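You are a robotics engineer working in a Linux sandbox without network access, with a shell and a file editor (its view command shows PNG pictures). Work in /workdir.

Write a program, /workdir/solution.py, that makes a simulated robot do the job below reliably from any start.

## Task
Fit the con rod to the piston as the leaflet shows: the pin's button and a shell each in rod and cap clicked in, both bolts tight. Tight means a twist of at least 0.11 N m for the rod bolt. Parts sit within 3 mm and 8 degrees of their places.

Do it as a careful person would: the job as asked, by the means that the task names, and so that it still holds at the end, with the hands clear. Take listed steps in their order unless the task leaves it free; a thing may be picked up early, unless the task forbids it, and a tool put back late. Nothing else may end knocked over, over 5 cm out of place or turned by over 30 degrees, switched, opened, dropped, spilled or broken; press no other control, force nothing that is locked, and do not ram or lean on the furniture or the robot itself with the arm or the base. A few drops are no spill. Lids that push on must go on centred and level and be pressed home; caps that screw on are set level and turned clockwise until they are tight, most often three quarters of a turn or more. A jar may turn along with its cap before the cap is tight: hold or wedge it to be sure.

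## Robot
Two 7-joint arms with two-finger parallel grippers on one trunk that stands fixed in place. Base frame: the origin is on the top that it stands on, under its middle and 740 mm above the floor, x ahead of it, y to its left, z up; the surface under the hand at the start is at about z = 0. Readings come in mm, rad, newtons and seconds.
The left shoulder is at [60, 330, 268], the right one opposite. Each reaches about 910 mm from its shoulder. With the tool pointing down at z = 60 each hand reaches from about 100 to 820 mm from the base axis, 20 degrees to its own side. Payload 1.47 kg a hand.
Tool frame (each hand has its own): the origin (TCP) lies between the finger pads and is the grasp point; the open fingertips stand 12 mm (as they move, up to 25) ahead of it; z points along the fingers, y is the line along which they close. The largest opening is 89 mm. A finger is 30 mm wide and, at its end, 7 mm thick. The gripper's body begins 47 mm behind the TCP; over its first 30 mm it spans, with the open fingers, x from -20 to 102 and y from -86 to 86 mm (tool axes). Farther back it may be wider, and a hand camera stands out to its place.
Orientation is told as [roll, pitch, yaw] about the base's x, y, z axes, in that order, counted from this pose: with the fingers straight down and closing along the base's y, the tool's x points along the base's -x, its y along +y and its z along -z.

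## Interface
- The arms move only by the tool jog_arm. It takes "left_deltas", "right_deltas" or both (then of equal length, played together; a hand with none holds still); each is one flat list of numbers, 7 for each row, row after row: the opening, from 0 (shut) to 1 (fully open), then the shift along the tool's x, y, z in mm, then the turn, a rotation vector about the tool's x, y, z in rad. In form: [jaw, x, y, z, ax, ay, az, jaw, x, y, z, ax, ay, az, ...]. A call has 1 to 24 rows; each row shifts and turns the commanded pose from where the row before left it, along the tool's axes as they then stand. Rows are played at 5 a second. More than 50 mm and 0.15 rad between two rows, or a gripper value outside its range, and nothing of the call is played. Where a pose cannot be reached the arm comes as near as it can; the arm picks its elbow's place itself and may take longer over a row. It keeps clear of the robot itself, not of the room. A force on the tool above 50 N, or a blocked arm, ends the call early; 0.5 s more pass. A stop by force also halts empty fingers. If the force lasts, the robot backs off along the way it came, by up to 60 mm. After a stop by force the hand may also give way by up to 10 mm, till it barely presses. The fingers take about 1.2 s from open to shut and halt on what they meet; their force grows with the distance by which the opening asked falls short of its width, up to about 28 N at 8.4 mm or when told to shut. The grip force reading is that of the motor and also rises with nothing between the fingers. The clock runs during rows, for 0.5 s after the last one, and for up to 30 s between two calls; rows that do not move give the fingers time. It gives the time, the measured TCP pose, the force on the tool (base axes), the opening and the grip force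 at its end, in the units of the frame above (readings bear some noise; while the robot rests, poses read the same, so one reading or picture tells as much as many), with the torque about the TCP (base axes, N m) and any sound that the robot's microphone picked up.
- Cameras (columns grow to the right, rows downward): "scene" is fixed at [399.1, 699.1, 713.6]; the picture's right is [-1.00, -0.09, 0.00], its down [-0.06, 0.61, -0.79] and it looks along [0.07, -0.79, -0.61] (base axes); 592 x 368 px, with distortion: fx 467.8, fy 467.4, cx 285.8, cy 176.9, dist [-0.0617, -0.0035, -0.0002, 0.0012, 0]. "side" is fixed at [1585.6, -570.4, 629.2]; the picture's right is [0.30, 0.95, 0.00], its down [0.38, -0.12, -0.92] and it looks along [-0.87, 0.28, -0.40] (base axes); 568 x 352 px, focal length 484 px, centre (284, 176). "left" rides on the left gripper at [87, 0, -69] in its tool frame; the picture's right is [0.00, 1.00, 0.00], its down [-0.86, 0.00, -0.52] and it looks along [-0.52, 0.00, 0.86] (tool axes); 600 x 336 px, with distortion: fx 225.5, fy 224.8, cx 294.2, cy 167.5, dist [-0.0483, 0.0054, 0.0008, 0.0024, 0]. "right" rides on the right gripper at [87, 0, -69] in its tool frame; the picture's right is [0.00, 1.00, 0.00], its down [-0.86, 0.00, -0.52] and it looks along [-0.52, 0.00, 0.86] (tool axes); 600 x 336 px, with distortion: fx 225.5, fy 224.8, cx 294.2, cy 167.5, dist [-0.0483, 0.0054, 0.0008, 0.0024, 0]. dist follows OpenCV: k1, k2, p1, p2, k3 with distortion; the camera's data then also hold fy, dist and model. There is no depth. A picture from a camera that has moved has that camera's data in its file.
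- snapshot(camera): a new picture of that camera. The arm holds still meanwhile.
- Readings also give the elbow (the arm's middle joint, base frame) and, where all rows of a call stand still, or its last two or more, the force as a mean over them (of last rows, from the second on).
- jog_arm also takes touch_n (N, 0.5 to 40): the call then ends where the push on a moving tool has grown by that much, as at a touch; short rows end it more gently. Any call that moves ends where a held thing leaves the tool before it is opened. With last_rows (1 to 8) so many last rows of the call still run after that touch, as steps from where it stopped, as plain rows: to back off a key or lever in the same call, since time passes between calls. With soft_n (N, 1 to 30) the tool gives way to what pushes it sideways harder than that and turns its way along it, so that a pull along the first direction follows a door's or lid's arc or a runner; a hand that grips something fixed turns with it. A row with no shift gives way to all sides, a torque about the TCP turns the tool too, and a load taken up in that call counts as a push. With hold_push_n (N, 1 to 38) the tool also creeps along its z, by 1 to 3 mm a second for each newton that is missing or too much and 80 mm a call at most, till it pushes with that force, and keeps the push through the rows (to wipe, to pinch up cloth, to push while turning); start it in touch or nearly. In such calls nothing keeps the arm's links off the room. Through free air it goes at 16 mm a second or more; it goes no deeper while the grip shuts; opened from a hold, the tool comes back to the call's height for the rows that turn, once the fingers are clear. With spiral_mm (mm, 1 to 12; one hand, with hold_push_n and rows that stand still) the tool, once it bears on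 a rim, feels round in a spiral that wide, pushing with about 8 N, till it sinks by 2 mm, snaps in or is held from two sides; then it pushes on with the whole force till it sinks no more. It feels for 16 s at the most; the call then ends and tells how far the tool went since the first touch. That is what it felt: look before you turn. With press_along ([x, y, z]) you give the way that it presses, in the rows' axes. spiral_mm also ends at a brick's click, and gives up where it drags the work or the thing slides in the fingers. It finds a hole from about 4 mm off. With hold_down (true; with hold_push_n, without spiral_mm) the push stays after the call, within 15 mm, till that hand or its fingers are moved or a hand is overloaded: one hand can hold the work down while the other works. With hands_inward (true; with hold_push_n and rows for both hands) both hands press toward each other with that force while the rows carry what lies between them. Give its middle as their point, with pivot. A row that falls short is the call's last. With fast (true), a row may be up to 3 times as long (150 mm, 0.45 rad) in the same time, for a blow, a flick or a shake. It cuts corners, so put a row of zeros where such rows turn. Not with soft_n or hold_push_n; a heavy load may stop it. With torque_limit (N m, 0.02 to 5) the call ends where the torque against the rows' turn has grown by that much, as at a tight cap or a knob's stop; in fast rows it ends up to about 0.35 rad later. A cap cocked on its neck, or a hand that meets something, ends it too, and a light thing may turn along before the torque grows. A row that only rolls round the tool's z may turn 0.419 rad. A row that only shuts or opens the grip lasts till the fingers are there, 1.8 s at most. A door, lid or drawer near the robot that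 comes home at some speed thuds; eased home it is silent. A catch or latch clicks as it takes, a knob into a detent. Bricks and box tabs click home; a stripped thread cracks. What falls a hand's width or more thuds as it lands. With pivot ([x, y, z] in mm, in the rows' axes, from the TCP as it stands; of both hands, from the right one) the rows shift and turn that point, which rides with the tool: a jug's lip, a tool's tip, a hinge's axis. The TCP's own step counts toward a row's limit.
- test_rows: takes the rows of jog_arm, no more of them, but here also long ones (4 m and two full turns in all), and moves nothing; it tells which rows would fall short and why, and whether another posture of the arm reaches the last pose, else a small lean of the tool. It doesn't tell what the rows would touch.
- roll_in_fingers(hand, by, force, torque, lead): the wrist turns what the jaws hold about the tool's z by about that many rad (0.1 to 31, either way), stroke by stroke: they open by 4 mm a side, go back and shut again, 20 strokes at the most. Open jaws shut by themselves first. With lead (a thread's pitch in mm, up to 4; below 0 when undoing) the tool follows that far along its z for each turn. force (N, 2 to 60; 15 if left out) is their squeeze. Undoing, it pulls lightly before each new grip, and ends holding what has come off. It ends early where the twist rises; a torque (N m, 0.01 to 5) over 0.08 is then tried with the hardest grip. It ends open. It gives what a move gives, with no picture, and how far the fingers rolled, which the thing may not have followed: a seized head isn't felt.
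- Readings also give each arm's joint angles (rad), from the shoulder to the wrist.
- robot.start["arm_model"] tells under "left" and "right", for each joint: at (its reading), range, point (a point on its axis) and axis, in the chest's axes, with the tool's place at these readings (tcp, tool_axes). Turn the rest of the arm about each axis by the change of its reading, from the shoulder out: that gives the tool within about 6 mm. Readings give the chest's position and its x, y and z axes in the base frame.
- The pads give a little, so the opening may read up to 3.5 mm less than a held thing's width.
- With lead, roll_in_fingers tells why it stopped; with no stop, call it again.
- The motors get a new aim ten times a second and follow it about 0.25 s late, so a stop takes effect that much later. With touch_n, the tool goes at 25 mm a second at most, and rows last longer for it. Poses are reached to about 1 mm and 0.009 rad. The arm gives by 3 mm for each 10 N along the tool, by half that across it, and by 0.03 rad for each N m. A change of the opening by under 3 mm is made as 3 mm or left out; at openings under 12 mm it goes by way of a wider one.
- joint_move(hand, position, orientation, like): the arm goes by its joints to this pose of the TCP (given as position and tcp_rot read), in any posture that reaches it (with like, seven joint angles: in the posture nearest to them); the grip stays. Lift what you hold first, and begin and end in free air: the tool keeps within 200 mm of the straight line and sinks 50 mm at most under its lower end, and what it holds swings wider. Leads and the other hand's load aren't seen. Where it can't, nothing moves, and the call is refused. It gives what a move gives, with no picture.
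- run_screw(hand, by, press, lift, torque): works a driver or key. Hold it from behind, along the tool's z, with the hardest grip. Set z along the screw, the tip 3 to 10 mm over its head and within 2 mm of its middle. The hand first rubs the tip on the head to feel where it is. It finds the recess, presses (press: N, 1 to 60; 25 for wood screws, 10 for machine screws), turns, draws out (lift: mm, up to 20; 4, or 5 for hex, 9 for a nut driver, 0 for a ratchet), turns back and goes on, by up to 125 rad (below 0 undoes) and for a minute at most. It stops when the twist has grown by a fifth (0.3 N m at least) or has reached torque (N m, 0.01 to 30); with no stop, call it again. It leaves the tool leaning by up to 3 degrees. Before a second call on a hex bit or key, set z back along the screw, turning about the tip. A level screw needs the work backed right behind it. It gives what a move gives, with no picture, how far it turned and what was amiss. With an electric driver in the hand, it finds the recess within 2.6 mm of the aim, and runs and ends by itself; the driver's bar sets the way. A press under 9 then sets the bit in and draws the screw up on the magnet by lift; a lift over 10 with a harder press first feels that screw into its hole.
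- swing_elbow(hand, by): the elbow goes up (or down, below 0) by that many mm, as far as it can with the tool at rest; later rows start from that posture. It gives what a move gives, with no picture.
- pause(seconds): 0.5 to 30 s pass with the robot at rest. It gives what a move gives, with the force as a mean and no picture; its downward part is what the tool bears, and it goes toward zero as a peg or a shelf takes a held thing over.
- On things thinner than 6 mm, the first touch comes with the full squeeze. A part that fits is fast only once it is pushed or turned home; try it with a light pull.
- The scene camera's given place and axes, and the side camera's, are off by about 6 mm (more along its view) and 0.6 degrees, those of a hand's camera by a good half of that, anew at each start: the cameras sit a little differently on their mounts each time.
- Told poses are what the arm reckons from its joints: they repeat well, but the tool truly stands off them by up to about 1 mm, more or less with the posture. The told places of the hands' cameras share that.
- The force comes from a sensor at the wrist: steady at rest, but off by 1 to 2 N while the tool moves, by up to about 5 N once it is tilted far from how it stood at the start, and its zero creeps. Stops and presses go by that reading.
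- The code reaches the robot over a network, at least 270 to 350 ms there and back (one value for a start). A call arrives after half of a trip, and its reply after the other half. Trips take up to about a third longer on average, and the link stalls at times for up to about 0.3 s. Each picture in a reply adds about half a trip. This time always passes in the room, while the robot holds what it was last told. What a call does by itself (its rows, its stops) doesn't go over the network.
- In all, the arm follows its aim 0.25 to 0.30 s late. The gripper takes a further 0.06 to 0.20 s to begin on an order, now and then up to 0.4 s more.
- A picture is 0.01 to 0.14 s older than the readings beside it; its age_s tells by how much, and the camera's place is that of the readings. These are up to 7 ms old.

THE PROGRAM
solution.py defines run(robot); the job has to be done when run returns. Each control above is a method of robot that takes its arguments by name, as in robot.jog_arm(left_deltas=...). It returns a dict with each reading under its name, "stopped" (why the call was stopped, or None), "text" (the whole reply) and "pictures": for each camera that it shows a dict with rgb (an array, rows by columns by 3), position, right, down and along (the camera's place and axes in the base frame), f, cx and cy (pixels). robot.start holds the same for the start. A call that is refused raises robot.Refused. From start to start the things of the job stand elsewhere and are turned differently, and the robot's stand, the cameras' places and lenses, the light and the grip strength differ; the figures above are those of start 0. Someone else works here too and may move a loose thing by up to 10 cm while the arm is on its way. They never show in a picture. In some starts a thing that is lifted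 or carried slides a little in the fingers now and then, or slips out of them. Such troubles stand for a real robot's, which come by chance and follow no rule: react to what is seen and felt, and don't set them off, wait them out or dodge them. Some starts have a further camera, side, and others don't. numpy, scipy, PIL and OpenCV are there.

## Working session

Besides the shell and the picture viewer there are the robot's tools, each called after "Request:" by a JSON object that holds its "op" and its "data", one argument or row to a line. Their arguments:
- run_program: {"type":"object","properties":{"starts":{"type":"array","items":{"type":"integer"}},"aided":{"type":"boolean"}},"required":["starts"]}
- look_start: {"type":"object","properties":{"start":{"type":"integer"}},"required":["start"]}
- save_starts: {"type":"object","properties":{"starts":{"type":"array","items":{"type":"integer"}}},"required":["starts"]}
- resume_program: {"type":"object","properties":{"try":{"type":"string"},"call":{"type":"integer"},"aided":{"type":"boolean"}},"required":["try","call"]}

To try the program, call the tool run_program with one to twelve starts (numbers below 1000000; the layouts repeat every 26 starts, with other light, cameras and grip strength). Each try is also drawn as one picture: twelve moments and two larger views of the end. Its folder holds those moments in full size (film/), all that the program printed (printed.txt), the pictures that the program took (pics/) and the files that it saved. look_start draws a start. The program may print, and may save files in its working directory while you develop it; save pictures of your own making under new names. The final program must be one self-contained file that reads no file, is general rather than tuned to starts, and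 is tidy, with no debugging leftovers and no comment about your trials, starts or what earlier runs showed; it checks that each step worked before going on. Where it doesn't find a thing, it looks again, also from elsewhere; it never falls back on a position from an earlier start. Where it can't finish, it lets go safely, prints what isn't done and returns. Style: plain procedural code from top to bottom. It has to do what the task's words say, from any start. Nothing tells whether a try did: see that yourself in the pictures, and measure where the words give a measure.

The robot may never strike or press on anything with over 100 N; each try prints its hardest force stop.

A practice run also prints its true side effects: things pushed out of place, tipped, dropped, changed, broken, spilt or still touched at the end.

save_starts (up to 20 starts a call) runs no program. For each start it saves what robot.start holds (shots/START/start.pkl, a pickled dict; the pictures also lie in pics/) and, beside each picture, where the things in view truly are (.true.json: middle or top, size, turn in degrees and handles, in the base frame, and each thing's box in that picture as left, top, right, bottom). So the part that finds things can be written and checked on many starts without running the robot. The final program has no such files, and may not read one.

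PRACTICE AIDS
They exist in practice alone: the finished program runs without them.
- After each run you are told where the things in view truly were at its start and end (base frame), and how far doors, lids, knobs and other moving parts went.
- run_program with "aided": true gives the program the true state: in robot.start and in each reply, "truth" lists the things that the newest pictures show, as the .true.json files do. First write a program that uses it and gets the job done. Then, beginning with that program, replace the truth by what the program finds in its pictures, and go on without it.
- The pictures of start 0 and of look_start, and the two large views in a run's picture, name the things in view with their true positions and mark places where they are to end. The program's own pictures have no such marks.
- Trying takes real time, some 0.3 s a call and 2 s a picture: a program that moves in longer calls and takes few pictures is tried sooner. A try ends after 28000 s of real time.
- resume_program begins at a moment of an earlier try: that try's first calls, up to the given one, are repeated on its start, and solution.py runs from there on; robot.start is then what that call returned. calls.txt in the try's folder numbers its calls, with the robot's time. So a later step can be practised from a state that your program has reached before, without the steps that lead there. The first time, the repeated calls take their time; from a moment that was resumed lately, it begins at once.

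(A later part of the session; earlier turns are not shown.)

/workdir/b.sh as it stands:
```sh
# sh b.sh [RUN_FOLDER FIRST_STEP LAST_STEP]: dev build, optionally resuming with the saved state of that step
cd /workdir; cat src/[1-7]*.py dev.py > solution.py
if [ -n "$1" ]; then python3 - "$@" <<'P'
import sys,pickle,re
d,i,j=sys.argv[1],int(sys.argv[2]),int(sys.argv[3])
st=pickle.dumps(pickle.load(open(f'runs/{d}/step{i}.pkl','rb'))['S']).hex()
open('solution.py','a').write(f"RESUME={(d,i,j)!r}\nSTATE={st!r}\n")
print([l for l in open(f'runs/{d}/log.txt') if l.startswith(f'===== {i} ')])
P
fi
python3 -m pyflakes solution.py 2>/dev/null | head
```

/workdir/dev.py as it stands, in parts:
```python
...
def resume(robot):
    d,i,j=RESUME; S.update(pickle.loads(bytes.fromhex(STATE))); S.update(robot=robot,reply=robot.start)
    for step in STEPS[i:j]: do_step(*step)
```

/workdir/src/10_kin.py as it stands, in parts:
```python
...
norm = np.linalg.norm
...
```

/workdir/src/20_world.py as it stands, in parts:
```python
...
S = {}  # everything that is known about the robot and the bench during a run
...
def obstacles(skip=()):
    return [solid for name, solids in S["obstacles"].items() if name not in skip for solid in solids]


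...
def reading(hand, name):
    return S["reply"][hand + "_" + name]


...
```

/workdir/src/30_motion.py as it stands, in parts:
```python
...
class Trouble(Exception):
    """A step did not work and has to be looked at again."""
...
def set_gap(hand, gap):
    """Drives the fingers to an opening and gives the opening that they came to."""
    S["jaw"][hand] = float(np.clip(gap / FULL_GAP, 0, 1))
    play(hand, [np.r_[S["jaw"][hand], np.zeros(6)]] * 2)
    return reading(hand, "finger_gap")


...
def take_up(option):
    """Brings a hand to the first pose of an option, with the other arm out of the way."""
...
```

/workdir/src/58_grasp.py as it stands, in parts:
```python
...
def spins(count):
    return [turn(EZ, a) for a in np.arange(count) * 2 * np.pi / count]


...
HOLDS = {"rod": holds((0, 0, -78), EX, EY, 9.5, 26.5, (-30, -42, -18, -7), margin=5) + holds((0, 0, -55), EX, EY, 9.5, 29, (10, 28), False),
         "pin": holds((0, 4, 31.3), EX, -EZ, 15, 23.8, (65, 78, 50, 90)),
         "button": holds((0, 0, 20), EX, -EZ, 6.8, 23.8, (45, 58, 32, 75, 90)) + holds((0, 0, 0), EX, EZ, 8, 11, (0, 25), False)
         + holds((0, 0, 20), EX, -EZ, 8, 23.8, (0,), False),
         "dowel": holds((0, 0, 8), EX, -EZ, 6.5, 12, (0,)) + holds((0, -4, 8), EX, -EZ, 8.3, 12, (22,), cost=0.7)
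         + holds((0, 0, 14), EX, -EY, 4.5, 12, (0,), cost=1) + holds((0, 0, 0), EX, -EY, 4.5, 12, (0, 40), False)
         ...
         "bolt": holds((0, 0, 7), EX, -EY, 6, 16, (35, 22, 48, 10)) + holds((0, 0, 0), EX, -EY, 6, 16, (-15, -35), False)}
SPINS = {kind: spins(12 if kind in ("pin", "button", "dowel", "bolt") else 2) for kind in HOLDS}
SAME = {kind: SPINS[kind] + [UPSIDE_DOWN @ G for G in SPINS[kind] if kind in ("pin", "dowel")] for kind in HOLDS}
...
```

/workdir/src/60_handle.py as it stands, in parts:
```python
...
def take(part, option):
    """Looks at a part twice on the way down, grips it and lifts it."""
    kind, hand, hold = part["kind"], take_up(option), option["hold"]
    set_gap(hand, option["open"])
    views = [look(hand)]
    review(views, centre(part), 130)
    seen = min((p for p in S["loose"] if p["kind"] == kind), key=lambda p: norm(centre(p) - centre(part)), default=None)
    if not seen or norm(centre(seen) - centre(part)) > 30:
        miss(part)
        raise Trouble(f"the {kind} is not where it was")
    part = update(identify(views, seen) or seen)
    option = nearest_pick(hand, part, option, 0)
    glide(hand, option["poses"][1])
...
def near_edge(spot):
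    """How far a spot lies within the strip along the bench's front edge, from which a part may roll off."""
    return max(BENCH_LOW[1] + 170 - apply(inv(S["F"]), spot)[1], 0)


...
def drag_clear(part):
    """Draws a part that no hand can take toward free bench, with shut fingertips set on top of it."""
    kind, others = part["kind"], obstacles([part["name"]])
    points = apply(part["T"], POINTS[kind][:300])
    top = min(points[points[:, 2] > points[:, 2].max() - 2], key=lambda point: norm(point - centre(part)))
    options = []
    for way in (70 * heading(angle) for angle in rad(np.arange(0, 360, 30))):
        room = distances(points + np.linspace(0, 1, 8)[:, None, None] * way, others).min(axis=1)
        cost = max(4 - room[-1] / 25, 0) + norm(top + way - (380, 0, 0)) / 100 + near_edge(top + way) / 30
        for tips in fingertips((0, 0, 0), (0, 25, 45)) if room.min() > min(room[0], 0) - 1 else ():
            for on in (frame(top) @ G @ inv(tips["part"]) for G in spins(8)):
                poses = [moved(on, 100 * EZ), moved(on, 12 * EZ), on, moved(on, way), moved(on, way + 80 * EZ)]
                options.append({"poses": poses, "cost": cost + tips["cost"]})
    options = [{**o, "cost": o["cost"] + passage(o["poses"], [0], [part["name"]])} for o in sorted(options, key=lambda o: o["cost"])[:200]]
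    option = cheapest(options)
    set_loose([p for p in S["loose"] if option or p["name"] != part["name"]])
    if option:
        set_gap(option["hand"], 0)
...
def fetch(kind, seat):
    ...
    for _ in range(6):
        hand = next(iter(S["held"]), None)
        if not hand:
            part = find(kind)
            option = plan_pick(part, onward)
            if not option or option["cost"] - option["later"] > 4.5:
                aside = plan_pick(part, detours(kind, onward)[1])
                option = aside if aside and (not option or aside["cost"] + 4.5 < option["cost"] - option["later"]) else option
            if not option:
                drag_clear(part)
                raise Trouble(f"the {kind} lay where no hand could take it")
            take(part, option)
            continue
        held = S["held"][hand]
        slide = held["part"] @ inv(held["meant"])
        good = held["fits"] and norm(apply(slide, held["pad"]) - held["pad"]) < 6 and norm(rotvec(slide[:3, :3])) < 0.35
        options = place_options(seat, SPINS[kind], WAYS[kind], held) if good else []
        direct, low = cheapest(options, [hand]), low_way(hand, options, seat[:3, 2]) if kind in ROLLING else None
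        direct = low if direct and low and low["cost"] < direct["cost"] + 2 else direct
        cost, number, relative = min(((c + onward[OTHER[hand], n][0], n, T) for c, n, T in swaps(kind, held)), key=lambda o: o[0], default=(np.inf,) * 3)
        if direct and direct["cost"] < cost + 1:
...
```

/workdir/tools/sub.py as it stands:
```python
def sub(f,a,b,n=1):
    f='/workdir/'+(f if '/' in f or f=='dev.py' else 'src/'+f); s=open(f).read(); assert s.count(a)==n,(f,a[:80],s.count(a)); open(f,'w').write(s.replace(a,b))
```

View /workdir/runs/049_start224/film.png

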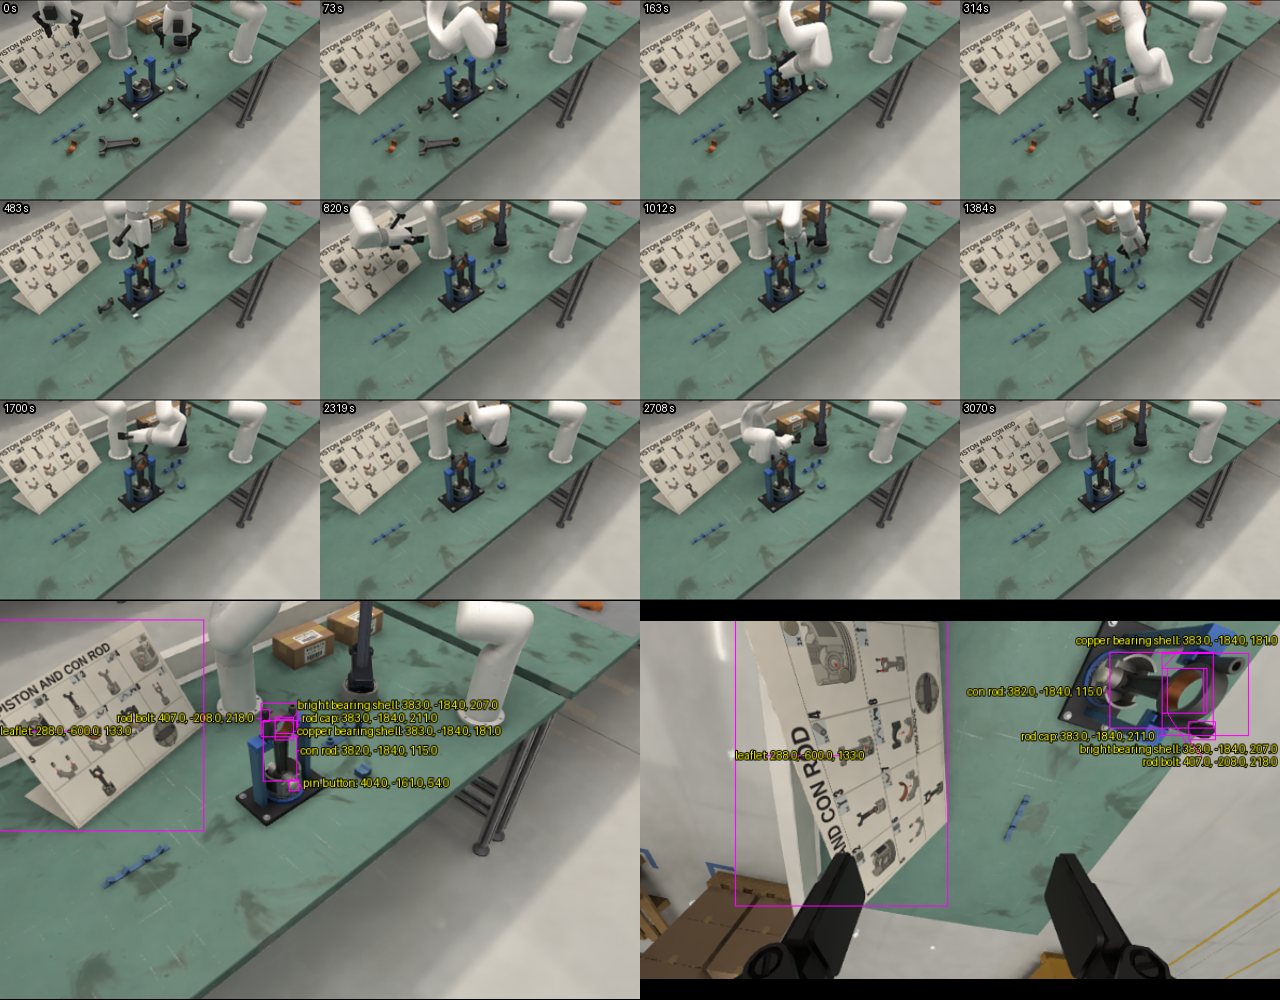

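```bash
cd /workdir && for r in 049_start226 049_start233 049_start230; do echo == $r; grep -n -B4 "drag_clear" runs/$r/log.txt | grep -v snapshot | cut -c1-150 | grep -v "^--" | grep "hold\|drag_clear"; done; grep -h "drag_clear" runs/04[6-9]*/log.txt runs/039*/log.txt | awk '{print $3}' | sort | uniq -c; grep -c REFUSED runs/04[6-9]*/log.txt | grep -v ":0"
```

```text
== 049_start226
585-457 jog_a r r: 24 hold: 4 pres: [0.42 0.0 0.91] [405.5 -123.0 29.8] f [-1.2 0.6 -2.4] g 0.0  
587:  # drag_clear bolt [ 360. -196.  6.] 20s
604-473 jog_a r r: 24 hold: 4 pres: [0.42 0.0 0.91] [334.9 -155.3 28.3] f [4.5 -1.7 5.5] g 0.0  
607:  # drag_clear bolt [ 390. -165.  6.] 16s
619-485 jog_a r r: 24 hold: 4 pres: [0.42 0.0 0.91] [358.3 -98.6 28.1] f [2.3 -2.5 2.9] g 0.0  
622:  # drag_clear bolt [ 386. -172.  6.] 14s
== 049_start233
530-420 jog_a r r: 24 hold: 4 pres: [0.42 0.0 0.91] [386.2 -142.9 34.7] f [-0.3 -0.1 2.0] g 0.0  
532:  # drag_clear bolt [ 357. -187.  6.] 21s
607-480 jog_a r r: 24 hold: 4 pres: [0.42 0.0 0.91] [434.5 -99.8 38.0] f [-1.0 -1.0 5.4] g 0.0  
610:  # drag_clear bolt [ 406. -143.  6.] 35s
== 049_start230
184-155 jog_a l l: 24 hold: 4 pres: [-0.71 0.0 0.71] [-48.7 149.4 29.0] f [-0.1 0.2 0.3] g 0.0  
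186:  # drag_clear button [-43. 74. 10.] 23s
     16 bolt
     11 button
      4 dowel
     13 rod
runs/046_start171/log.txt:1
runs/046_start178/log.txt:1
runs/046_start179/log.txt:2
runs/048_start182/log.txt:3
runs/048_start185/log.txt:2
runs/048_start193/log.txt:1
runs/048_start205/log.txt:2
runs/049_start208/log.txt:2
runs/049_start218/log.txt:2
runs/049_start221/log.txt:1
runs/049_start224/log.txt:456
runs/049_start226/log.txt:1
runs/049_start228/log.txt:1
```

```bash
cd /workdir && sed -n 72,96p src/60_handle.py; cat src/70_job.py
```

```text
    if slid:
        glide(hand, here @ shift(z=-25))
        T, slid = lie_in_fingers([view, {**look(hand), "camera": view["camera"], "gripper": view["gripper"]}], held)
        glide(hand, here)
    set_held(hand, held["kind"], held, inv(view["tool"]) @ T)
    view["gripper"] = view["gripper"] + placed(T, PRISMS[held["kind"]])
    return view


def nearest_pick(hand, part, option, stage):
    """The same pick for a part that was seen anew, from the pose at which the hand stands."""
    options = sorted(pick_options(part, option["hold"]), key=lambda o: norm(o["poses"][stage] - option["poses"][stage]) + 10 * o["cost"]
                     + 200 * gap_between(o["poses"][2], option["poses"][2])[1])
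    if not options or np.any(np.greater(gap_between(options[0]["poses"][stage], pose(hand)), (25, 0.35))):
        raise Trouble(f"the {part['kind']} lies otherwise than it seemed")
    if not len(course(hand, [pose(hand)] + options[0]["poses"][1:], joints(hand))[0]):
        raise Trouble(f"the {part['kind']} is out of this posture's reach")
    return options[0]


def update(part):
    set_loose([part if other["name"] == part["name"] else other for other in S["loose"]])
    return next(other for other in S["loose"] if other["T"] is part["T"])




# ----------------------------------------------------------------------------------------------
# The job
# ----------------------------------------------------------------------------------------------
PIN_SEAT = shift(z=BORE_HEIGHT) @ ALONG_Y


def begin(robot):
    """Takes in the start, sets each hand's camera right on its own fingers, and gives the views so far."""
    S.update({"robot": robot, "reply": robot.start, "obstacles": dict(ROBOT), "unknown height": 270.0, "fitted": {},
              "loose": [], "dropped": set(), "places": {}, "misses": [], "held": {}, "heard": [], "failures": 0, "bumps": 0,
              "jaw": {hand: 1.0 for hand in HANDS},
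              "to fit": ["rod", "pin", "button", "dowel", "dowel", "copper shell", "bright shell", "cap", "bolt", "bolt"]})
    pictures = robot.start["pictures"]
    S["aim"] = {hand: pose(hand) for hand in HANDS}
    S["told mount"] = {hand: inv(pose(hand)) @ told_camera(pictures[hand]) for hand in HANDS}
    S["mount"] = dict(S["told mount"])
    views = [hand_view(name, picture) if name in HANDS else read_picture(picture, told_camera(picture)) for name, picture in pictures.items()]
    for hand in HANDS:
        own = [view for view in views if view.get("hand") == hand]
        glide(hand, moved(pose(hand), max(345 - pose(hand)[2, 3], 0) * EZ), step=40)
        for gap in (45, 14):
            set_gap(hand, gap)
            own.append(look(hand))
        calibrate_on_fingers(own)
        views += own[1:]
    return views


def survey(views):
    """Finds the fixture, the piston, the leaflet and the loose parts."""
    F = rough_fixture(views)[0]
    for height in (430, 480, 530):
        set_fixture(F)
        choose_parking()
        views = views + tour([apply(F, (u, v, 0)) for u in (-330, 0, 330) for v in (-100, 200)], height)
        hand_views = [view for view in views if "hand" in view]
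        seen, quality = calibrate_on_fixture(hand_views, rough_fixture(views)[0])
        agrees, F = gap_between(seen, F)[0] < 60 and quality > 0.3, seen
        if agrees:
            break
    else:
        raise Trouble("the fixture was not found")
    set_fixture(F)
    piston = fit(hand_views, SHAPES["piston"], F, freedoms(F[:3, 3], np.eye(3), (0.5, 0.5, 0), (0, 0, 2)), placed(F, PRISMS["fixture"]))[0]
    S["fitted"] = {"fixture": ("fixture", F), "piston": ("piston", piston)}
    hand_views = [view for view in hand_views if not 30 < view["gap"] < 60]
    leaflet, score = find_leaflet(hand_views)
    if score > 1:
        S["fitted"]["leaflet"] = "leaflet", leaflet
    avoid_leaflet()
    S["unknown height"] = 0.0
    review(hand_views)
    return views


def fit_rod():
    push_home("rod", "rod", in_fixture("fixture", shift(z=SPLIT_HEIGHT)), fingertips((0, 0, -20.2), closing=EY), (4, 10))


def face_bore():
    """Turns the piston round if its open side is hard to get at and the other side is not.

    If neither is free, the hands may come closer to the leaflet while they work at the bore."""
    for margin in (4, -4, -10):
        avoid_leaflet(margin)
        here, there = (free_way("pin", fitted("piston") @ G @ PIN_SEAT)["cost"] for G in (np.eye(4), HALF_TURN))
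        if min(here, there) < np.inf:
            break
    if there + 2.5 < here:
        turn_round()


def face_back():
    avoid_leaflet()
    if turned_round():
        turn_round()


def fit_pin():
    push_home("pin", "pin", in_fixture("piston", PIN_SEAT), fingertips((0, 7.5, 31.3), (45, 60, 32, 75, 88)), (8, 12, 16))


def fit_button():
    seat = in_fixture("piston", shift(0, -21.3, BORE_HEIGHT) @ ALONG_Y)
    click_home("button", seat, fingertips((0, 0, 20), (45, 60, 32, 75, 88)), 9)


def fit_dowel(side):
    push_home(f"dowel {side}", "dowel", in_fixture("rod", shift(side * BOLT_SPAN, 0, 2)), fingertips((0, 0, 8)), (4, 10))


def fit_shell(kind, seat):
    click_home(kind, seat, rolled(fingertips((0, 0, -16.6), closing=EY), (0, 12, -12)), 30)


def fit_copper_shell():
    fit_shell("copper shell", in_fixture("rod", np.eye(4)))


def fit_bright_shell():
    if "bright shell" not in S["fitted"] and (find("cap")["rest"] or free_way("bright shell", in_cap())["cost"] > 4):
        lay_aside(find("cap"))
    fit_shell("bright shell", in_cap)
    del S["fitted"]["bright shell"]
    S["to fit"][S["to fit"].index("cap")] = "lined cap"
    set_loose([{**part, "kind": "lined cap"} if part["kind"] == "cap" else part for part in S["loose"]])


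def fit_cap():
    push_home("lined cap", "lined cap", in_fixture("rod", np.eye(4)), fingertips((0, 0, 32.5)), (8, 16))


def bolt_seat(side):
    return in_fixture("lined cap", shift(side * BOLT_SPAN, 0, CAP_HEIGHT))


def set_bolt(side):
    """Puts a bolt into its hole if it is not there, and feels how far it stands out."""
    return press(f"bolt {side}", "bolt", bolt_seat(side), fingertips((0, 0, 13.8)), 4)


def tighten_bolt(side):
    if f"bolt {side}" not in S["fitted"]:
        set_bolt(side)
    tight = tighten(f"bolt {side}", bolt_seat(side))
    if set_bolt(side) > 2 or not tight:
        raise Trouble("the bolt is not tight yet")


STEPS = [("the rod in the piston", fit_rod), ("getting at the piston's bore", face_bore), ("the pin", fit_pin),
         ("the pin's button", fit_button), ("setting the piston as it stood", face_back),
         ("the first dowel", fit_dowel, -1), ("the second dowel", fit_dowel, 1), ("the shell in the rod", fit_copper_shell),
         ("the shell in the cap", fit_bright_shell), ("the cap on the rod", fit_cap), ("the first bolt", set_bolt, -1),
         ("the second bolt", set_bolt, 1), ("tightening the first bolt", tighten_bolt, -1), ("tightening the second bolt", tighten_bolt, 1)]


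def do_step(name, step, *given):
    for failures in range(20):
        S["failures"] = failures
        try:
            return step(*given)
        except Hopeless:
            raise
        except Exception as trouble:
            print(f"{name}: {trouble}; trying again")
    raise Hopeless("it failed too often")


def set_down_here(hand):
    """Lowers what a hand holds until it bears on something, and lets go."""
    line(hand, moved(pose(hand), -pose(hand)[2, 3] * EZ), step=5, touch_n=5)
    let_go(hand, S["held"][hand]["open"])
    line(hand, moved(pose(hand), 60 * EZ), touch_n=8)


def clear_hands():
    """Puts down what is still held and takes the hands away from the work."""
    for hand in sorted(HANDS, key=lambda hand: hand not in S["held"]):
        for attempt in range(4):
            try:
                if hand in S["held"]:
                    put_down(hand) if attempt < 2 and S["bumps"] < 3 else set_down_here(hand)
                elif attempt:
                    line(hand, pose(hand) @ shift(z=-40), touch_n=8)
                park(hand)
                break
            except Exception as trouble:
                print(f"clearing the {hand} hand: {trouble}")


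def run(robot):
    done = 0
    try:
        survey(begin(robot))
        for step in STEPS:
            do_step(*step)
            done += 1
        print("The rod is fitted to the piston.")
    except Exception as trouble:
        print(f"Stopped: {trouble}. Not done:", ", ".join(step[0] for step in STEPS[done:]))
    if "parking" in S:
        clear_hands()
```

```bash
cd /workdir && cp -r src src_bak_049 && cat > /tmp/e.py <<'E'
exec(open('tools/sub.py').read())
sub('60_handle.py','''    kind, hand, hold = part["kind"], take_up(option), option["hold"]
    set_gap(hand, option["open"])
''','''    kind, hand, hold = part["kind"], option["hand"], option["hold"]
    if reading(hand, "finger_gap") > option["open"] + 10:
        set_gap(hand, option["open"])
    set_gap(take_up(option), option["open"])
''')
sub('60_handle.py','''    """Draws a part that no hand can take toward free bench, with shut fingertips set on top of it."""
    kind, others = part["kind"], obstacles([part["name"]])
''','''    """Draws a part that no hand can take toward free bench, with shut fingertips set on top of it; a round one goes best lengthwise."""
    kind, others = part["kind"], obstacles([part["name"]])
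    axis = part["T"][:3, 2] * [1, 1, 0] * (kind in ROUND)
''')
sub('60_handle.py','''/ 100 + near_edge(top + way) / 30
''','''/ 100 + near_edge(top + way) / 30 + norm(np.cross(way, axis)) / 35
''')
sub('58_grasp.py','''SPINS = {kind: spins(12 if kind in ("pin", "button", "dowel", "bolt") else 2) for kind in HOLDS}''','''ROUND = ("pin", "button", "dowel", "bolt")
SPINS = {kind: spins(12 if kind in ROUND else 2) for kind in HOLDS}''')
sub('60_handle.py','''            if not option:
                drag_clear(part)
                raise Trouble(f"the {kind} lay where no hand could take it")
            take(part, option)
''','''            S["reaches"] += 1
            if not option or S["reaches"] % 5 == 0:
                drag_clear(part)
                raise Trouble(f"the {kind} lay where no hand could take it")
            take(part, option)
            S["reaches"] = 0
''')
sub('70_job.py','''"failures": 0, "bumps": 0,''','''"failures": 0, "reaches": 0, "bumps": 0,''')
E
python3 /tmp/e.py; grep -n "ROUND" src/*.py | head; sed -i 's/S.update(robot=robot,reply=robot.start)$/S.update(robot=robot,reply=robot.start); S.setdefault("reaches",0)/' dev.py; sh b.sh 049_start224 11 14
```

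```text
src/58_grasp.py:54:ROUND = ("pin", "button", "dowel", "bolt")
src/58_grasp.py:55:SPINS = {kind: spins(12 if kind in ROUND else 2) for kind in HOLDS}
src/60_handle.py:209:    axis = part["T"][:3, 2] * [1, 1, 0] * (kind in ROUND)
['===== 11 the second bolt call 403 825s\n']
```

Request:
{"op": "resume_program", "data": {
  "try": "049_start224",
  "call": 403,
  "aided": true
}}

```text
start 224: the program ran to its end; ended at 1299 s after 127 calls; force stops 0; side effects: none; picture: runs/050_start224/film.png
truly, at the start (base frame, mm): con rod middle [650.0, -245.0, 12.0], turned 11.0 degrees; gudgeon pin middle [312.0, 0.0, 26.0], turned 135.0 degrees; rod cap middle [462.0, -333.0, 17.0], turned -38.0 degrees; ring dowel middle [514.0, -21.0, 8.0], turned 128.0 degrees; ring dowel middle [375.0, 72.0, 8.0], turned 172.0 degrees; pin button middle [340.0, -53.0, 10.0], turned -163.0 degrees; copper bearing shell middle [678.0, -428.0, 13.0], turned -19.0 degrees; bright bearing shell middle [506.0, -196.0, 13.0], turned 37.0 degrees; rod bolt middle [124.0, -233.0, 7.0], turned 18.0 degrees; rod bolt middle [300.0, -268.0, 6.0], turned -153.0 degrees; slipper piston middle [382.0, -184.0, 45.0], turned 135.0 degrees; leaflet middle [288.0, -600.0, 133.0], turned 151.0 degrees
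truly, at the end (base frame, mm): con rod middle [381.0, -184.0, 115.0], turned -46.0 degrees; gudgeon pin middle [382.0, -184.0, 53.0], turned 135.0 degrees; rod cap middle [381.0, -184.0, 211.0], turned -46.0 degrees; ring dowel middle [358.0, -159.0, 196.0], turned 115.0 degrees; ring dowel middle [405.0, -208.0, 196.0], turned 158.0 degrees; pin button middle [405.0, -161.0, 54.0], turned -45.0 degrees; copper bearing shell middle [381.0, -184.0, 181.0], turned -44.0 degrees; bright bearing shell middle [381.0, -184.0, 207.0], turned -46.0 degrees; rod bolt middle [358.0, -159.0, 211.0], turned 94.0 degrees; rod bolt middle [405.0, -208.0, 211.0], turned -141.0 degrees; slipper piston middle [382.0, -184.0, 45.0], turned 135.0 degrees
the second bolt: the bolt lay where no hand could take it; trying again
```

```bash
cd /workdir && sh b.sh
```

```text
(no output)
```

Request:
{"op": "run_program", "data": {
  "starts": [271,275,279,281,283,276,278,261,262,263,264,265],
  "aided": true
}}

```text
start 271: the program ran to its end; ended at 1611 s after 695 calls; force stops 0; side effects: none; picture: runs/051_start271/film.png
truly, at the start (base frame, mm): con rod middle [163.0, -22.0, 12.0], turned 177.0 degrees; gudgeon pin middle [130.0, -429.0, 26.0], turned -90.0 degrees; rod cap middle [316.0, -219.0, 17.0], turned 109.0 degrees; ring dowel middle [27.0, -530.0, 8.0], turned -118.0 degrees; ring dowel middle [191.0, -606.0, 8.0], turned -100.0 degrees; pin button middle [286.0, -645.0, 10.0], turned 150.0 degrees; copper bearing shell middle [297.0, 17.0, 13.0], turned 23.0 degrees; bright bearing shell middle [219.0, 105.0, 13.0], turned -79.0 degrees; rod bolt middle [321.0, -406.0, 6.0], turned 91.0 degrees; rod bolt middle [410.0, -397.0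, 6.0], turned 71.0 degrees; leaflet middle [532.0, -86.0, 133.0], turned -110.0 degrees; slipper piston middle [210.0, -250.0, 45.0], turned -90.0 degrees
truly, at the end (base frame, mm): con rod middle [210.0, -250.0, 115.0], turned -90.0 degrees; gudgeon pin middle [210.0, -250.0, 53.0], turned 90.0 degrees; rod cap middle [210.0, -249.0, 211.0], turned 90.0 degrees; ring dowel middle [210.0, -283.0, 196.0], turned -53.0 degrees; ring dowel middle [210.0, -215.0, 196.0], turned -53.0 degrees; pin button middle [177.0, -250.0, 54.0], turned 90.0 degrees; copper bearing shell middle [210.0, -250.0, 181.0], turned -90.0 degrees; bright bearing shell middle [210.0, -249.0, 207.0], turned 90.0 degrees; rod bolt middle [210.0, -284.0, 211.0], turned -39.0 degrees; rod bolt middle [210.0, -216.0, 211.0], turned 2.0 degrees
the cap on the rod: the lined cap has left the fingers; trying again
The rod is fitted to the piston.

start 275: the program ran to its end; ended at 842 s after 430 calls; force stops 0; side effects: none; picture: runs/051_start275/film.png
truly, at the start (base frame, mm): con rod middle [70.0, 151.0, 12.0], turned 151.0 degrees; gudgeon pin middle [80.0, -179.0, 26.0], turned -90.0 degrees; rod cap middle [265.0, -110.0, 17.0], turned 63.0 degrees; ring dowel middle [115.0, -128.0, 8.0], turned -86.0 degrees; ring dowel middle [160.0, -161.0, 8.0], turned 74.0 degrees; pin button middle [153.0, -272.0, 10.0], turned -86.0 degrees; copper bearing shell middle [274.0, 68.0, 13.0], turned -160.0 degrees; bright bearing shell middle [285.0, 372.0, 13.0], turned 178.0 degrees; rod bolt middle [304.0, -24.0, 6.0], turned 95.0 degrees; rod bolt middle [42.0, -113.0, 6.0], turned 147.0 degrees; leaflet middle [456.0, 341.0, 133.0], turned -85.0 degrees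; slipper piston middle [160.0, 0.0, 45.0], turned -90.0 degrees
truly, at the end (base frame, mm): con rod middle [160.0, 0.0, 115.0], turned -91.0 degrees; gudgeon pin middle [160.0, 0.0, 54.0], turned 90.0 degrees; rod cap middle [267.0, -109.0, 17.0], turned 63.0 degrees; ring dowel middle [160.0, -34.0, 196.0], turned -58.0 degrees; ring dowel middle [161.0, 34.0, 196.0], turned 105.0 degrees; pin button middle [128.0, 0.0, 54.0], turned -90.0 degrees; copper bearing shell middle [160.0, 0.0, 181.0], turned -90.0 degrees; bright bearing shell middle [268.0, -107.0, 22.0], turned -117.0 degrees; rod bolt middle [304.0, -24.0, 6.0], turned 95.0 degrees; rod bolt middle [42.0, -113.0, 6.0], turned 147.0 degrees
the rod in the piston: the rod has left the fingers; trying again
Stopped: the bright shell did not click in. Not done: the shell in the cap, the cap on the rod, the first bolt, the second bolt, tightening the first bolt, tightening the second bolt

start 279: the program ran to its end; ended at 1400 s after 592 calls; force stops 0; side effects: none; picture: runs/051_start279/film.png
truly, at the start (base frame, mm): con rod middle [186.0, 184.0, 12.0], turned -159.0 degrees; gudgeon pin middle [130.0, -229.0, 26.0], turned -90.0 degrees; rod cap middle [352.0, -3.0, 17.0], turned -11.0 degrees; ring dowel middle [150.0, -401.0, 8.0], turned -124.0 degrees; ring dowel middle [296.0, -218.0, 8.0], turned -23.0 degrees; pin button middle [380.0, 67.0, 10.0], turned -57.0 degrees; copper bearing shell middle [103.0, 10.0, 13.0], turned -160.0 degrees; bright bearing shell middle [303.0, 126.0, 13.0], turned -102.0 degrees; rod bolt middle [427.0, -175.0, 6.0], turned -18.0 degrees; rod bolt middle [332.0, -289.0, 6.0], turned 89.0 degrees; leaflet middle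 [531.0, 211.0, 133.0], turned -85.0 degrees; slipper piston middle [210.0, -50.0, 45.0], turned -90.0 degrees
truly, at the end (base frame, mm): con rod middle [210.0, -50.0, 115.0], turned -90.0 degrees; gudgeon pin middle [209.0, -50.0, 53.0], turned 90.0 degrees; rod cap middle [210.0, -50.0, 211.0], turned -90.0 degrees; pin button middle [177.0, -50.0, 54.0], turned 90.0 degrees; copper bearing shell middle [210.0, -50.0, 181.0], turned -90.0 degrees; bright bearing shell middle [210.0, -50.0, 207.0], turned -90.0 degrees; rod bolt middle [210.0, -16.0, 211.0], turned -120.0 degrees; rod bolt middle [209.0, -84.0, 211.0], turned -59.0 degrees
the pin: the fingers did not get hold of the pin; trying again
the second bolt: the bolt lies otherwise than it seemed; trying again
The rod is fitted to the piston.

start 281: the program ran to its end; ended at 1575 s after 673 calls; force stops 0; side effects: none; picture: runs/051_start281/film.png
truly, at the start (base frame, mm): con rod middle [40.0, 494.0, 12.0], turned -157.0 degrees; gudgeon pin middle [130.0, 71.0, 26.0], turned -90.0 degrees; rod cap middle [324.0, 370.0, 17.0], turned 56.0 degrees; ring dowel middle [75.0, -47.0, 8.0], turned -147.0 degrees; ring dowel middle [342.0, 216.0, 8.0], turned 91.0 degrees; pin button middle [468.0, 114.0, 10.0], turned 16.0 degrees; copper bearing shell middle [242.0, 458.0, 13.0], turned 12.0 degrees; bright bearing shell middle [115.0, 764.0, 13.0], turned -116.0 degrees; rod bolt middle [16.0, 234.0, 6.0], turned -160.0 degrees; rod bolt middle [267.0, 122.0, 6.0], turned 131.0 degrees; parts carton middle [630.0, -190.0, 35.0], turned -93.0 degrees
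truly, at the end (base frame, mm): con rod middle [210.0, 250.0, 115.0], turned -91.0 degrees; gudgeon pin middle [210.0, 250.0, 53.0], turned 90.0 degrees; rod cap middle [210.0, 250.0, 211.0], turned 89.0 degrees; ring dowel middle [210.0, 216.0, 196.0], turned -90.0 degrees; ring dowel middle [211.0, 284.0, 196.0], turned 123.0 degrees; pin button middle [178.0, 250.0, 54.0], turned 90.0 degrees; copper bearing shell middle [210.0, 250.0, 181.0], turned -91.0 degrees; bright bearing shell middle [210.0, 250.0, 207.0], turned 90.0 degrees; rod bolt middle [209.0, 216.0, 211.0], turned -130.0 degrees; rod bolt middle [210.0, 284.0, 211.0], turned -98.0 degrees
the pin: the pin lies otherwise than it seemed; trying again
the pin: the pin is out of this posture's reach; trying again
the second dowel: the dowel lay where no hand could take it; trying again
the second dowel: the dowel is not where it was; trying again
The rod is fitted to the piston.

start 283: the program ran to its end; ended at 1674 s after 700 calls; force stops 0; side effects: none; picture: runs/051_start283/film.png
truly, at the start (base frame, mm): con rod middle [230.0, 545.0, 12.0], turned -178.0 degrees; gudgeon pin middle [130.0, 171.0, 26.0], turned -90.0 degrees; rod cap middle [106.0, 686.0, 17.0], turned -172.0 degrees; pin button middle [91.0, 458.0, 10.0], turned 49.0 degrees; copper bearing shell middle [318.0, 634.0, 13.0], turned 171.0 degrees; bright bearing shell middle [316.0, 222.0, 13.0], turned 23.0 degrees; rod bolt middle [235.0, 49.0, 8.0], turned 130.0 degrees; rod bolt middle [169.0, 214.0, 6.0], turned 127.0 degrees; parts carton middle [630.0, -90.0, 35.0], turned -93.0 degrees
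truly, at the end (base frame, mm): con rod middle [210.0, 350.0, 115.0], turned -90.0 degrees; rod cap middle [210.0, 350.0, 211.0], turned 90.0 degrees; pin button middle [178.0, 350.0, 54.0], turned -89.0 degrees; rod bolt middle [209.0, 316.0, 211.0], turned -44.0 degrees; rod bolt middle [210.0, 384.0, 211.0], turned -70.0 degrees
the pin: the fingers did not get hold of the pin; trying again
the second dowel: the dowel lay where no hand could take it; trying again
the second bolt: the bolt did not go into its seat; trying again
The rod is fitted to the piston.

start 276: the program ran to its end; ended at 1276 s after 508 calls; force stops 0; side effects: none; picture: runs/051_start276/film.png
truly, at the start (base frame, mm): con rod middle [650.0, -245.0, 12.0], turned 11.0 degrees; gudgeon pin middle [312.0, 0.0, 26.0], turned 135.0 degrees; rod cap middle [462.0, -333.0, 17.0], turned -38.0 degrees; ring dowel middle [514.0, -21.0, 8.0], turned 128.0 degrees; ring dowel middle [375.0, 72.0, 8.0], turned 172.0 degrees; pin button middle [340.0, -53.0, 10.0], turned -163.0 degrees; copper bearing shell middle [678.0, -428.0, 13.0], turned -19.0 degrees; bright bearing shell middle [506.0, -196.0, 13.0], turned 37.0 degrees; rod bolt middle [124.0, -233.0, 7.0], turned 18.0 degrees; rod bolt middle [300.0, -268.0, 6.0], turned -153.0 degrees; leaflet middle [288.0, -600.0, 133.0], turned 151.0 degrees; slipper piston middle [382.0, -184.0, 45.0], turned 135.0 degrees
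truly, at the end (base frame, mm): con rod middle [382.0, -184.0, 115.0], turned -45.0 degrees; gudgeon pin middle [381.0, -184.0, 54.0], turned 135.0 degrees; rod cap middle [382.0, -184.0, 211.0], turned 135.0 degrees; ring dowel middle [358.0, -160.0, 196.0], turned 113.0 degrees; ring dowel middle [406.0, -208.0, 196.0], turned 155.0 degrees; pin button middle [404.0, -161.0, 54.0], turned -45.0 degrees; copper bearing shell middle [382.0, -184.0, 181.0], turned -44.0 degrees; bright bearing shell middle [382.0, -184.0, 207.0], turned 135.0 degrees; rod bolt middle [358.0, -160.0, 211.0], turned 81.0 degrees; rod bolt middle [406.0, -208.0, 211.0], turned -138.0 degrees; leaflet middle [288.0, -600.0, 133.0], turned 151.0 degrees
the second bolt: the bolt lay where no hand could take it; trying again
The rod is fitted to the piston.

start 278: the program ran to its end; ended at 1576 s after 645 calls; force stops 0; side effects: none; picture: runs/051_start278/film.png
truly, at the start (base frame, mm): con rod middle [689.0, -272.0, 12.0], turned 56.0 degrees; gudgeon pin middle [382.0, -71.0, 26.0], turned 135.0 degrees; rod cap middle [647.0, -442.0, 17.0], turned 152.0 degrees; ring dowel middle [331.0, -338.0, 8.0], turned 112.0 degrees; ring dowel middle [331.0, -131.0, 8.0], turned -166.0 degrees; pin button middle [555.0, -332.0, 10.0], turned -107.0 degrees; copper bearing shell middle [674.0, -540.0, 17.0], turned 55.0 degrees; bright bearing shell middle [706.0, -599.0, 12.0], turned -174.0 degrees; rod bolt middle [360.0, -196.0, 6.0], turned 172.0 degrees; rod bolt middle [243.0, 30.0, 6.0], turned 49.0 degrees; leaflet middle [439.0, -657.0, 133.0], turned 139.0 degrees; slipper piston middle [453.0, -255.0, 45.0], turned 135.0 degrees
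truly, at the end (base frame, mm): con rod middle [452.0, -254.0, 115.0], turned 134.0 degrees; gudgeon pin middle [452.0, -255.0, 53.0], turned 135.0 degrees; rod cap middle [452.0, -254.0, 211.0], turned -46.0 degrees; ring dowel middle [428.0, -230.0, 196.0], turned 120.0 degrees; pin button middle [475.0, -232.0, 54.0], turned 135.0 degrees; copper bearing shell middle [452.0, -254.0, 181.0], turned 135.0 degrees; bright bearing shell middle [452.0, -254.0, 207.0], turned -46.0 degrees; rod bolt middle [428.0, -230.0, 211.0], turned -18.0 degrees; rod bolt middle [476.0, -279.0, 211.0], turned 100.0 degrees
the second dowel: the fingers did not get hold of the dowel; trying again
the cap on the rod: the right arm was stopped on its way; trying again
the second bolt: the bolt lay where no hand could take it; trying again
the second bolt: the bolt lay where no hand could take it; trying again
the second bolt: the bolt lay where no hand could take it; trying again
the second bolt: the bolt lay where no hand could take it; trying again
the second bolt: the bolt lay where no hand could take it; trying again
The rod is fitted to the piston.

start 261: the program ran to its end; ended at 1269 s after 511 calls; force stops 1, the hardest at 50 N; side effects: none; picture: runs/051_start261/film.png
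truly, at the start (base frame, mm): con rod middle [628.0, -359.0, 12.0], turned 35.0 degrees; gudgeon pin middle [382.0, -71.0, 26.0], turned 135.0 degrees; rod cap middle [497.0, -486.0, 17.0], turned -173.0 degrees; ring dowel middle [520.0, -72.0, 8.0], turned 145.0 degrees; ring dowel middle [331.0, -118.0, 8.0], turned -25.0 degrees; pin button middle [428.0, -384.0, 10.0], turned 86.0 degrees; copper bearing shell middle [695.0, -688.0, 13.0], turned -157.0 degrees; bright bearing shell middle [641.0, -179.0, 13.0], turned -3.0 degrees; rod bolt middle [408.0, 50.0, 6.0], turned 0.0 degrees; rod bolt middle [512.0, -163.0, 6.0], turned 74.0 degrees; leaflet middle [347.0, -629.0, 133.0], turned 129.0 degrees; slipper piston middle [453.0, -255.0, 45.0], turned 135.0 degrees
truly, at the end (base frame, mm): con rod middle [452.0, -254.0, 115.0], turned 134.0 degrees; gudgeon pin middle [452.0, -254.0, 53.0], turned 135.0 degrees; rod cap middle [452.0, -254.0, 211.0], turned 134.0 degrees; ring dowel middle [476.0, -279.0, 196.0], turned 168.0 degrees; ring dowel middle [429.0, -230.0, 196.0], turned -47.0 degrees; pin button middle [475.0, -232.0, 54.0], turned -45.0 degrees; copper bearing shell middle [452.0, -254.0, 181.0], turned 136.0 degrees; bright bearing shell middle [452.0, -254.0, 207.0], turned -46.0 degrees; rod bolt middle [428.0, -230.0, 211.0], turned 64.0 degrees; rod bolt middle [476.0, -279.0, 211.0], turned -117.0 degrees; leaflet middle [347.0, -629.0, 133.0], turned 129.0 degrees
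the shell in the rod: the copper shell is not where it was; trying again
The rod is fitted to the piston.

start 262: the program ran to its end; ended at 1243 s after 500 calls; force stops 1, the hardest at 50 N; side effects: none; picture: runs/051_start262/film.png
truly, at the start (base frame, mm): con rod middle [656.0, -299.0, 12.0], turned 14.0 degrees; gudgeon pin middle [382.0, -71.0, 26.0], turned 135.0 degrees; rod cap middle [542.0, -145.0, 17.0], turned -54.0 degrees; ring dowel middle [404.0, -347.0, 8.0], turned 95.0 degrees; ring dowel middle [465.0, -59.0, 8.0], turned 72.0 degrees; pin button middle [253.0, -29.0, 10.0], turned -64.0 degrees; copper bearing shell middle [546.0, -640.0, 13.0], turned -64.0 degrees; bright bearing shell middle [641.0, -452.0, 13.0], turned 162.0 degrees; rod bolt middle [341.0, -321.0, 6.0], turned -111.0 degrees; rod bolt middle [457.0, 22.0, 6.0], turned 105.0 degrees; leaflet middle [331.0, -650.0, 133.0], turned 127.0 degrees; slipper piston middle [453.0, -255.0, 45.0], turned 135.0 degrees
truly, at the end (base frame, mm): con rod middle [452.0, -255.0, 115.0], turned 135.0 degrees; gudgeon pin middle [452.0, -254.0, 53.0], turned 135.0 degrees; rod cap middle [452.0, -254.0, 211.0], turned -45.0 degrees; ring dowel middle [428.0, -230.0, 196.0], turned 57.0 degrees; ring dowel middle [476.0, -279.0, 196.0], turned 98.0 degrees; pin button middle [475.0, -232.0, 54.0], turned 135.0 degrees; copper bearing shell middle [452.0, -255.0, 181.0], turned -45.0 degrees; bright bearing shell middle [452.0, -254.0, 207.0], turned 135.0 degrees; rod bolt middle [476.0, -279.0, 211.0], turned 160.0 degrees; rod bolt middle [428.0, -230.0, 211.0], turned 43.0 degrees; leaflet middle [331.0, -650.0, 133.0], turned 127.0 degrees
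the first dowel: the dowel is not where it was; trying again
The rod is fitted to the piston.

start 263: the program ran to its end; ended at 1285 s after 519 calls; force stops 1, the hardest at 50 N; side effects: none; picture: runs/051_start263/film.png
truly, at the start (base frame, mm): con rod middle [664.0, -318.0, 12.0], turned 19.0 degrees; gudgeon pin middle [382.0, -71.0, 26.0], turned 135.0 degrees; rod cap middle [592.0, -595.0, 17.0], turned -9.0 degrees; ring dowel middle [222.0, -289.0, 8.0], turned 118.0 degrees; ring dowel middle [175.0, 82.0, 8.0], turned -13.0 degrees; pin button middle [348.0, -138.0, 10.0], turned -27.0 degrees; copper bearing shell middle [456.0, -435.0, 13.0], turned -21.0 degrees; bright bearing shell middle [692.0, -664.0, 13.0], turned -67.0 degrees; rod bolt middle [349.0, -7.0, 6.0], turned -13.0 degrees; rod bolt middle [344.0, -297.0, 7.0], turned 59.0 degrees; slipper piston middle [453.0, -255.0, 45.0], turned 135.0 degrees; leaflet middle [410.0, -677.0, 133.0], turned 125.0 degrees
truly, at the end (base frame, mm): con rod middle [453.0, -255.0, 115.0], turned 134.0 degrees; gudgeon pin middle [452.0, -255.0, 54.0], turned 135.0 degrees; rod cap middle [453.0, -254.0, 211.0], turned 134.0 degrees; ring dowel middle [476.0, -279.0, 196.0], turned -104.0 degrees; ring dowel middle [429.0, -230.0, 196.0], turned -58.0 degrees; pin button middle [475.0, -232.0, 54.0], turned 135.0 degrees; copper bearing shell middle [453.0, -255.0, 181.0], turned -45.0 degrees; bright bearing shell middle [453.0, -254.0, 207.0], turned 134.0 degrees; rod bolt middle [429.0, -230.0, 211.0], turned 124.0 degrees; rod bolt middle [476.0, -279.0, 211.0], turned -122.0 degrees; leaflet middle [410.0, -677.0, 133.0], turned 125.0 degrees
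The rod is fitted to the piston.

start 264: the program ran to its end; ended at 1464 s after 614 calls; force stops 0; side effects: none; picture: runs/051_start264/film.png
truly, at the start (base frame, mm): con rod middle [627.0, -265.0, 12.0], turned 58.0 degrees; gudgeon pin middle [312.0, 0.0, 26.0], turned 135.0 degrees; rod cap middle [466.0, -349.0, 17.0], turned -53.0 degrees; ring dowel middle [282.0, -204.0, 8.0], turned -140.0 degrees; ring dowel middle [268.0, 85.0, 8.0], turned -30.0 degrees; pin button middle [167.0, 96.0, 10.0], turned 153.0 degrees; copper bearing shell middle [787.0, -306.0, 13.0], turned 143.0 degrees; bright bearing shell middle [534.0, -111.0, 13.0], turned -131.0 degrees; rod bolt middle [79.0, 185.0, 6.0], turned -131.0 degrees; rod bolt middle [228.0, -169.0, 6.0], turned -42.0 degrees; slipper piston middle [382.0, -184.0, 45.0], turned 135.0 degrees; leaflet middle [349.0, -596.0, 133.0], turned 154.0 degrees
truly, at the end (base frame, mm): con rod middle [382.0, -184.0, 115.0], turned -46.0 degrees; gudgeon pin middle [381.0, -184.0, 54.0], turned 135.0 degrees; rod cap middle [382.0, -184.0, 211.0], turned 134.0 degrees; pin button middle [404.0, -161.0, 54.0], turned -45.0 degrees; copper bearing shell middle [382.0, -184.0, 181.0], turned 135.0 degrees; bright bearing shell middle [382.0, -184.0, 207.0], turned -46.0 degrees; rod bolt middle [358.0, -159.0, 211.0], turned 103.0 degrees; rod bolt middle [405.0, -208.0, 211.0], turned 123.0 degrees; parts carton middle [-226.0, -170.0, 35.0], turned 132.0 degrees
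the pin's button: the fingers did not get hold of the button; trying again
the second bolt: the bolt has left the fingers; trying again
the second bolt: the bolt lay where no hand could take it; trying again
The rod is fitted to the piston.

start 265: the program ran to its end; ended at 1240 s after 498 calls; force stops 0; side effects: none; picture: runs/051_start265/film.png
truly, at the start (base frame, mm): con rod middle [642.0, -225.0, 12.0], turned 45.0 degrees; gudgeon pin middle [312.0, 0.0, 26.0], turned 135.0 degrees; rod cap middle [345.0, -321.0, 17.0], turned 172.0 degrees; ring dowel middle [370.0, -31.0, 8.0], turned 153.0 degrees; ring dowel middle [203.0, 47.0, 8.0], turned 76.0 degrees; pin button middle [272.0, -98.0, 10.0], turned 55.0 degrees; copper bearing shell middle [391.0, -408.0, 13.0], turned 142.0 degrees; bright bearing shell middle [514.0, -89.0, 13.0], turned 100.0 degrees; rod bolt middle [205.0, 130.0, 6.0], turned 89.0 degrees; rod bolt middle [201.0, -157.0, 6.0], turned -97.0 degrees; slipper piston middle [382.0, -184.0, 45.0], turned 135.0 degrees; leaflet middle [398.0, -631.0, 133.0], turned 129.0 degrees
truly, at the end (base frame, mm): con rod middle [382.0, -184.0, 115.0], turned -46.0 degrees; gudgeon pin middle [382.0, -184.0, 53.0], turned 135.0 degrees; rod cap middle [382.0, -184.0, 211.0], turned 134.0 degrees; ring dowel middle [359.0, -160.0, 196.0], turned 172.0 degrees; ring dowel middle [406.0, -208.0, 196.0], turned 27.0 degrees; pin button middle [405.0, -161.0, 54.0], turned 135.0 degrees; copper bearing shell middle [382.0, -184.0, 181.0], turned 134.0 degrees; bright bearing shell middle [382.0, -184.0, 207.0], turned -46.0 degrees; rod bolt middle [406.0, -208.0, 211.0], turned 124.0 degrees; rod bolt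 middle [359.0, -160.0, 211.0], turned 103.0 degrees; leaflet middle [398.0, -631.0, 133.0], turned 129.0 degrees
The rod is fitted to the piston.
```

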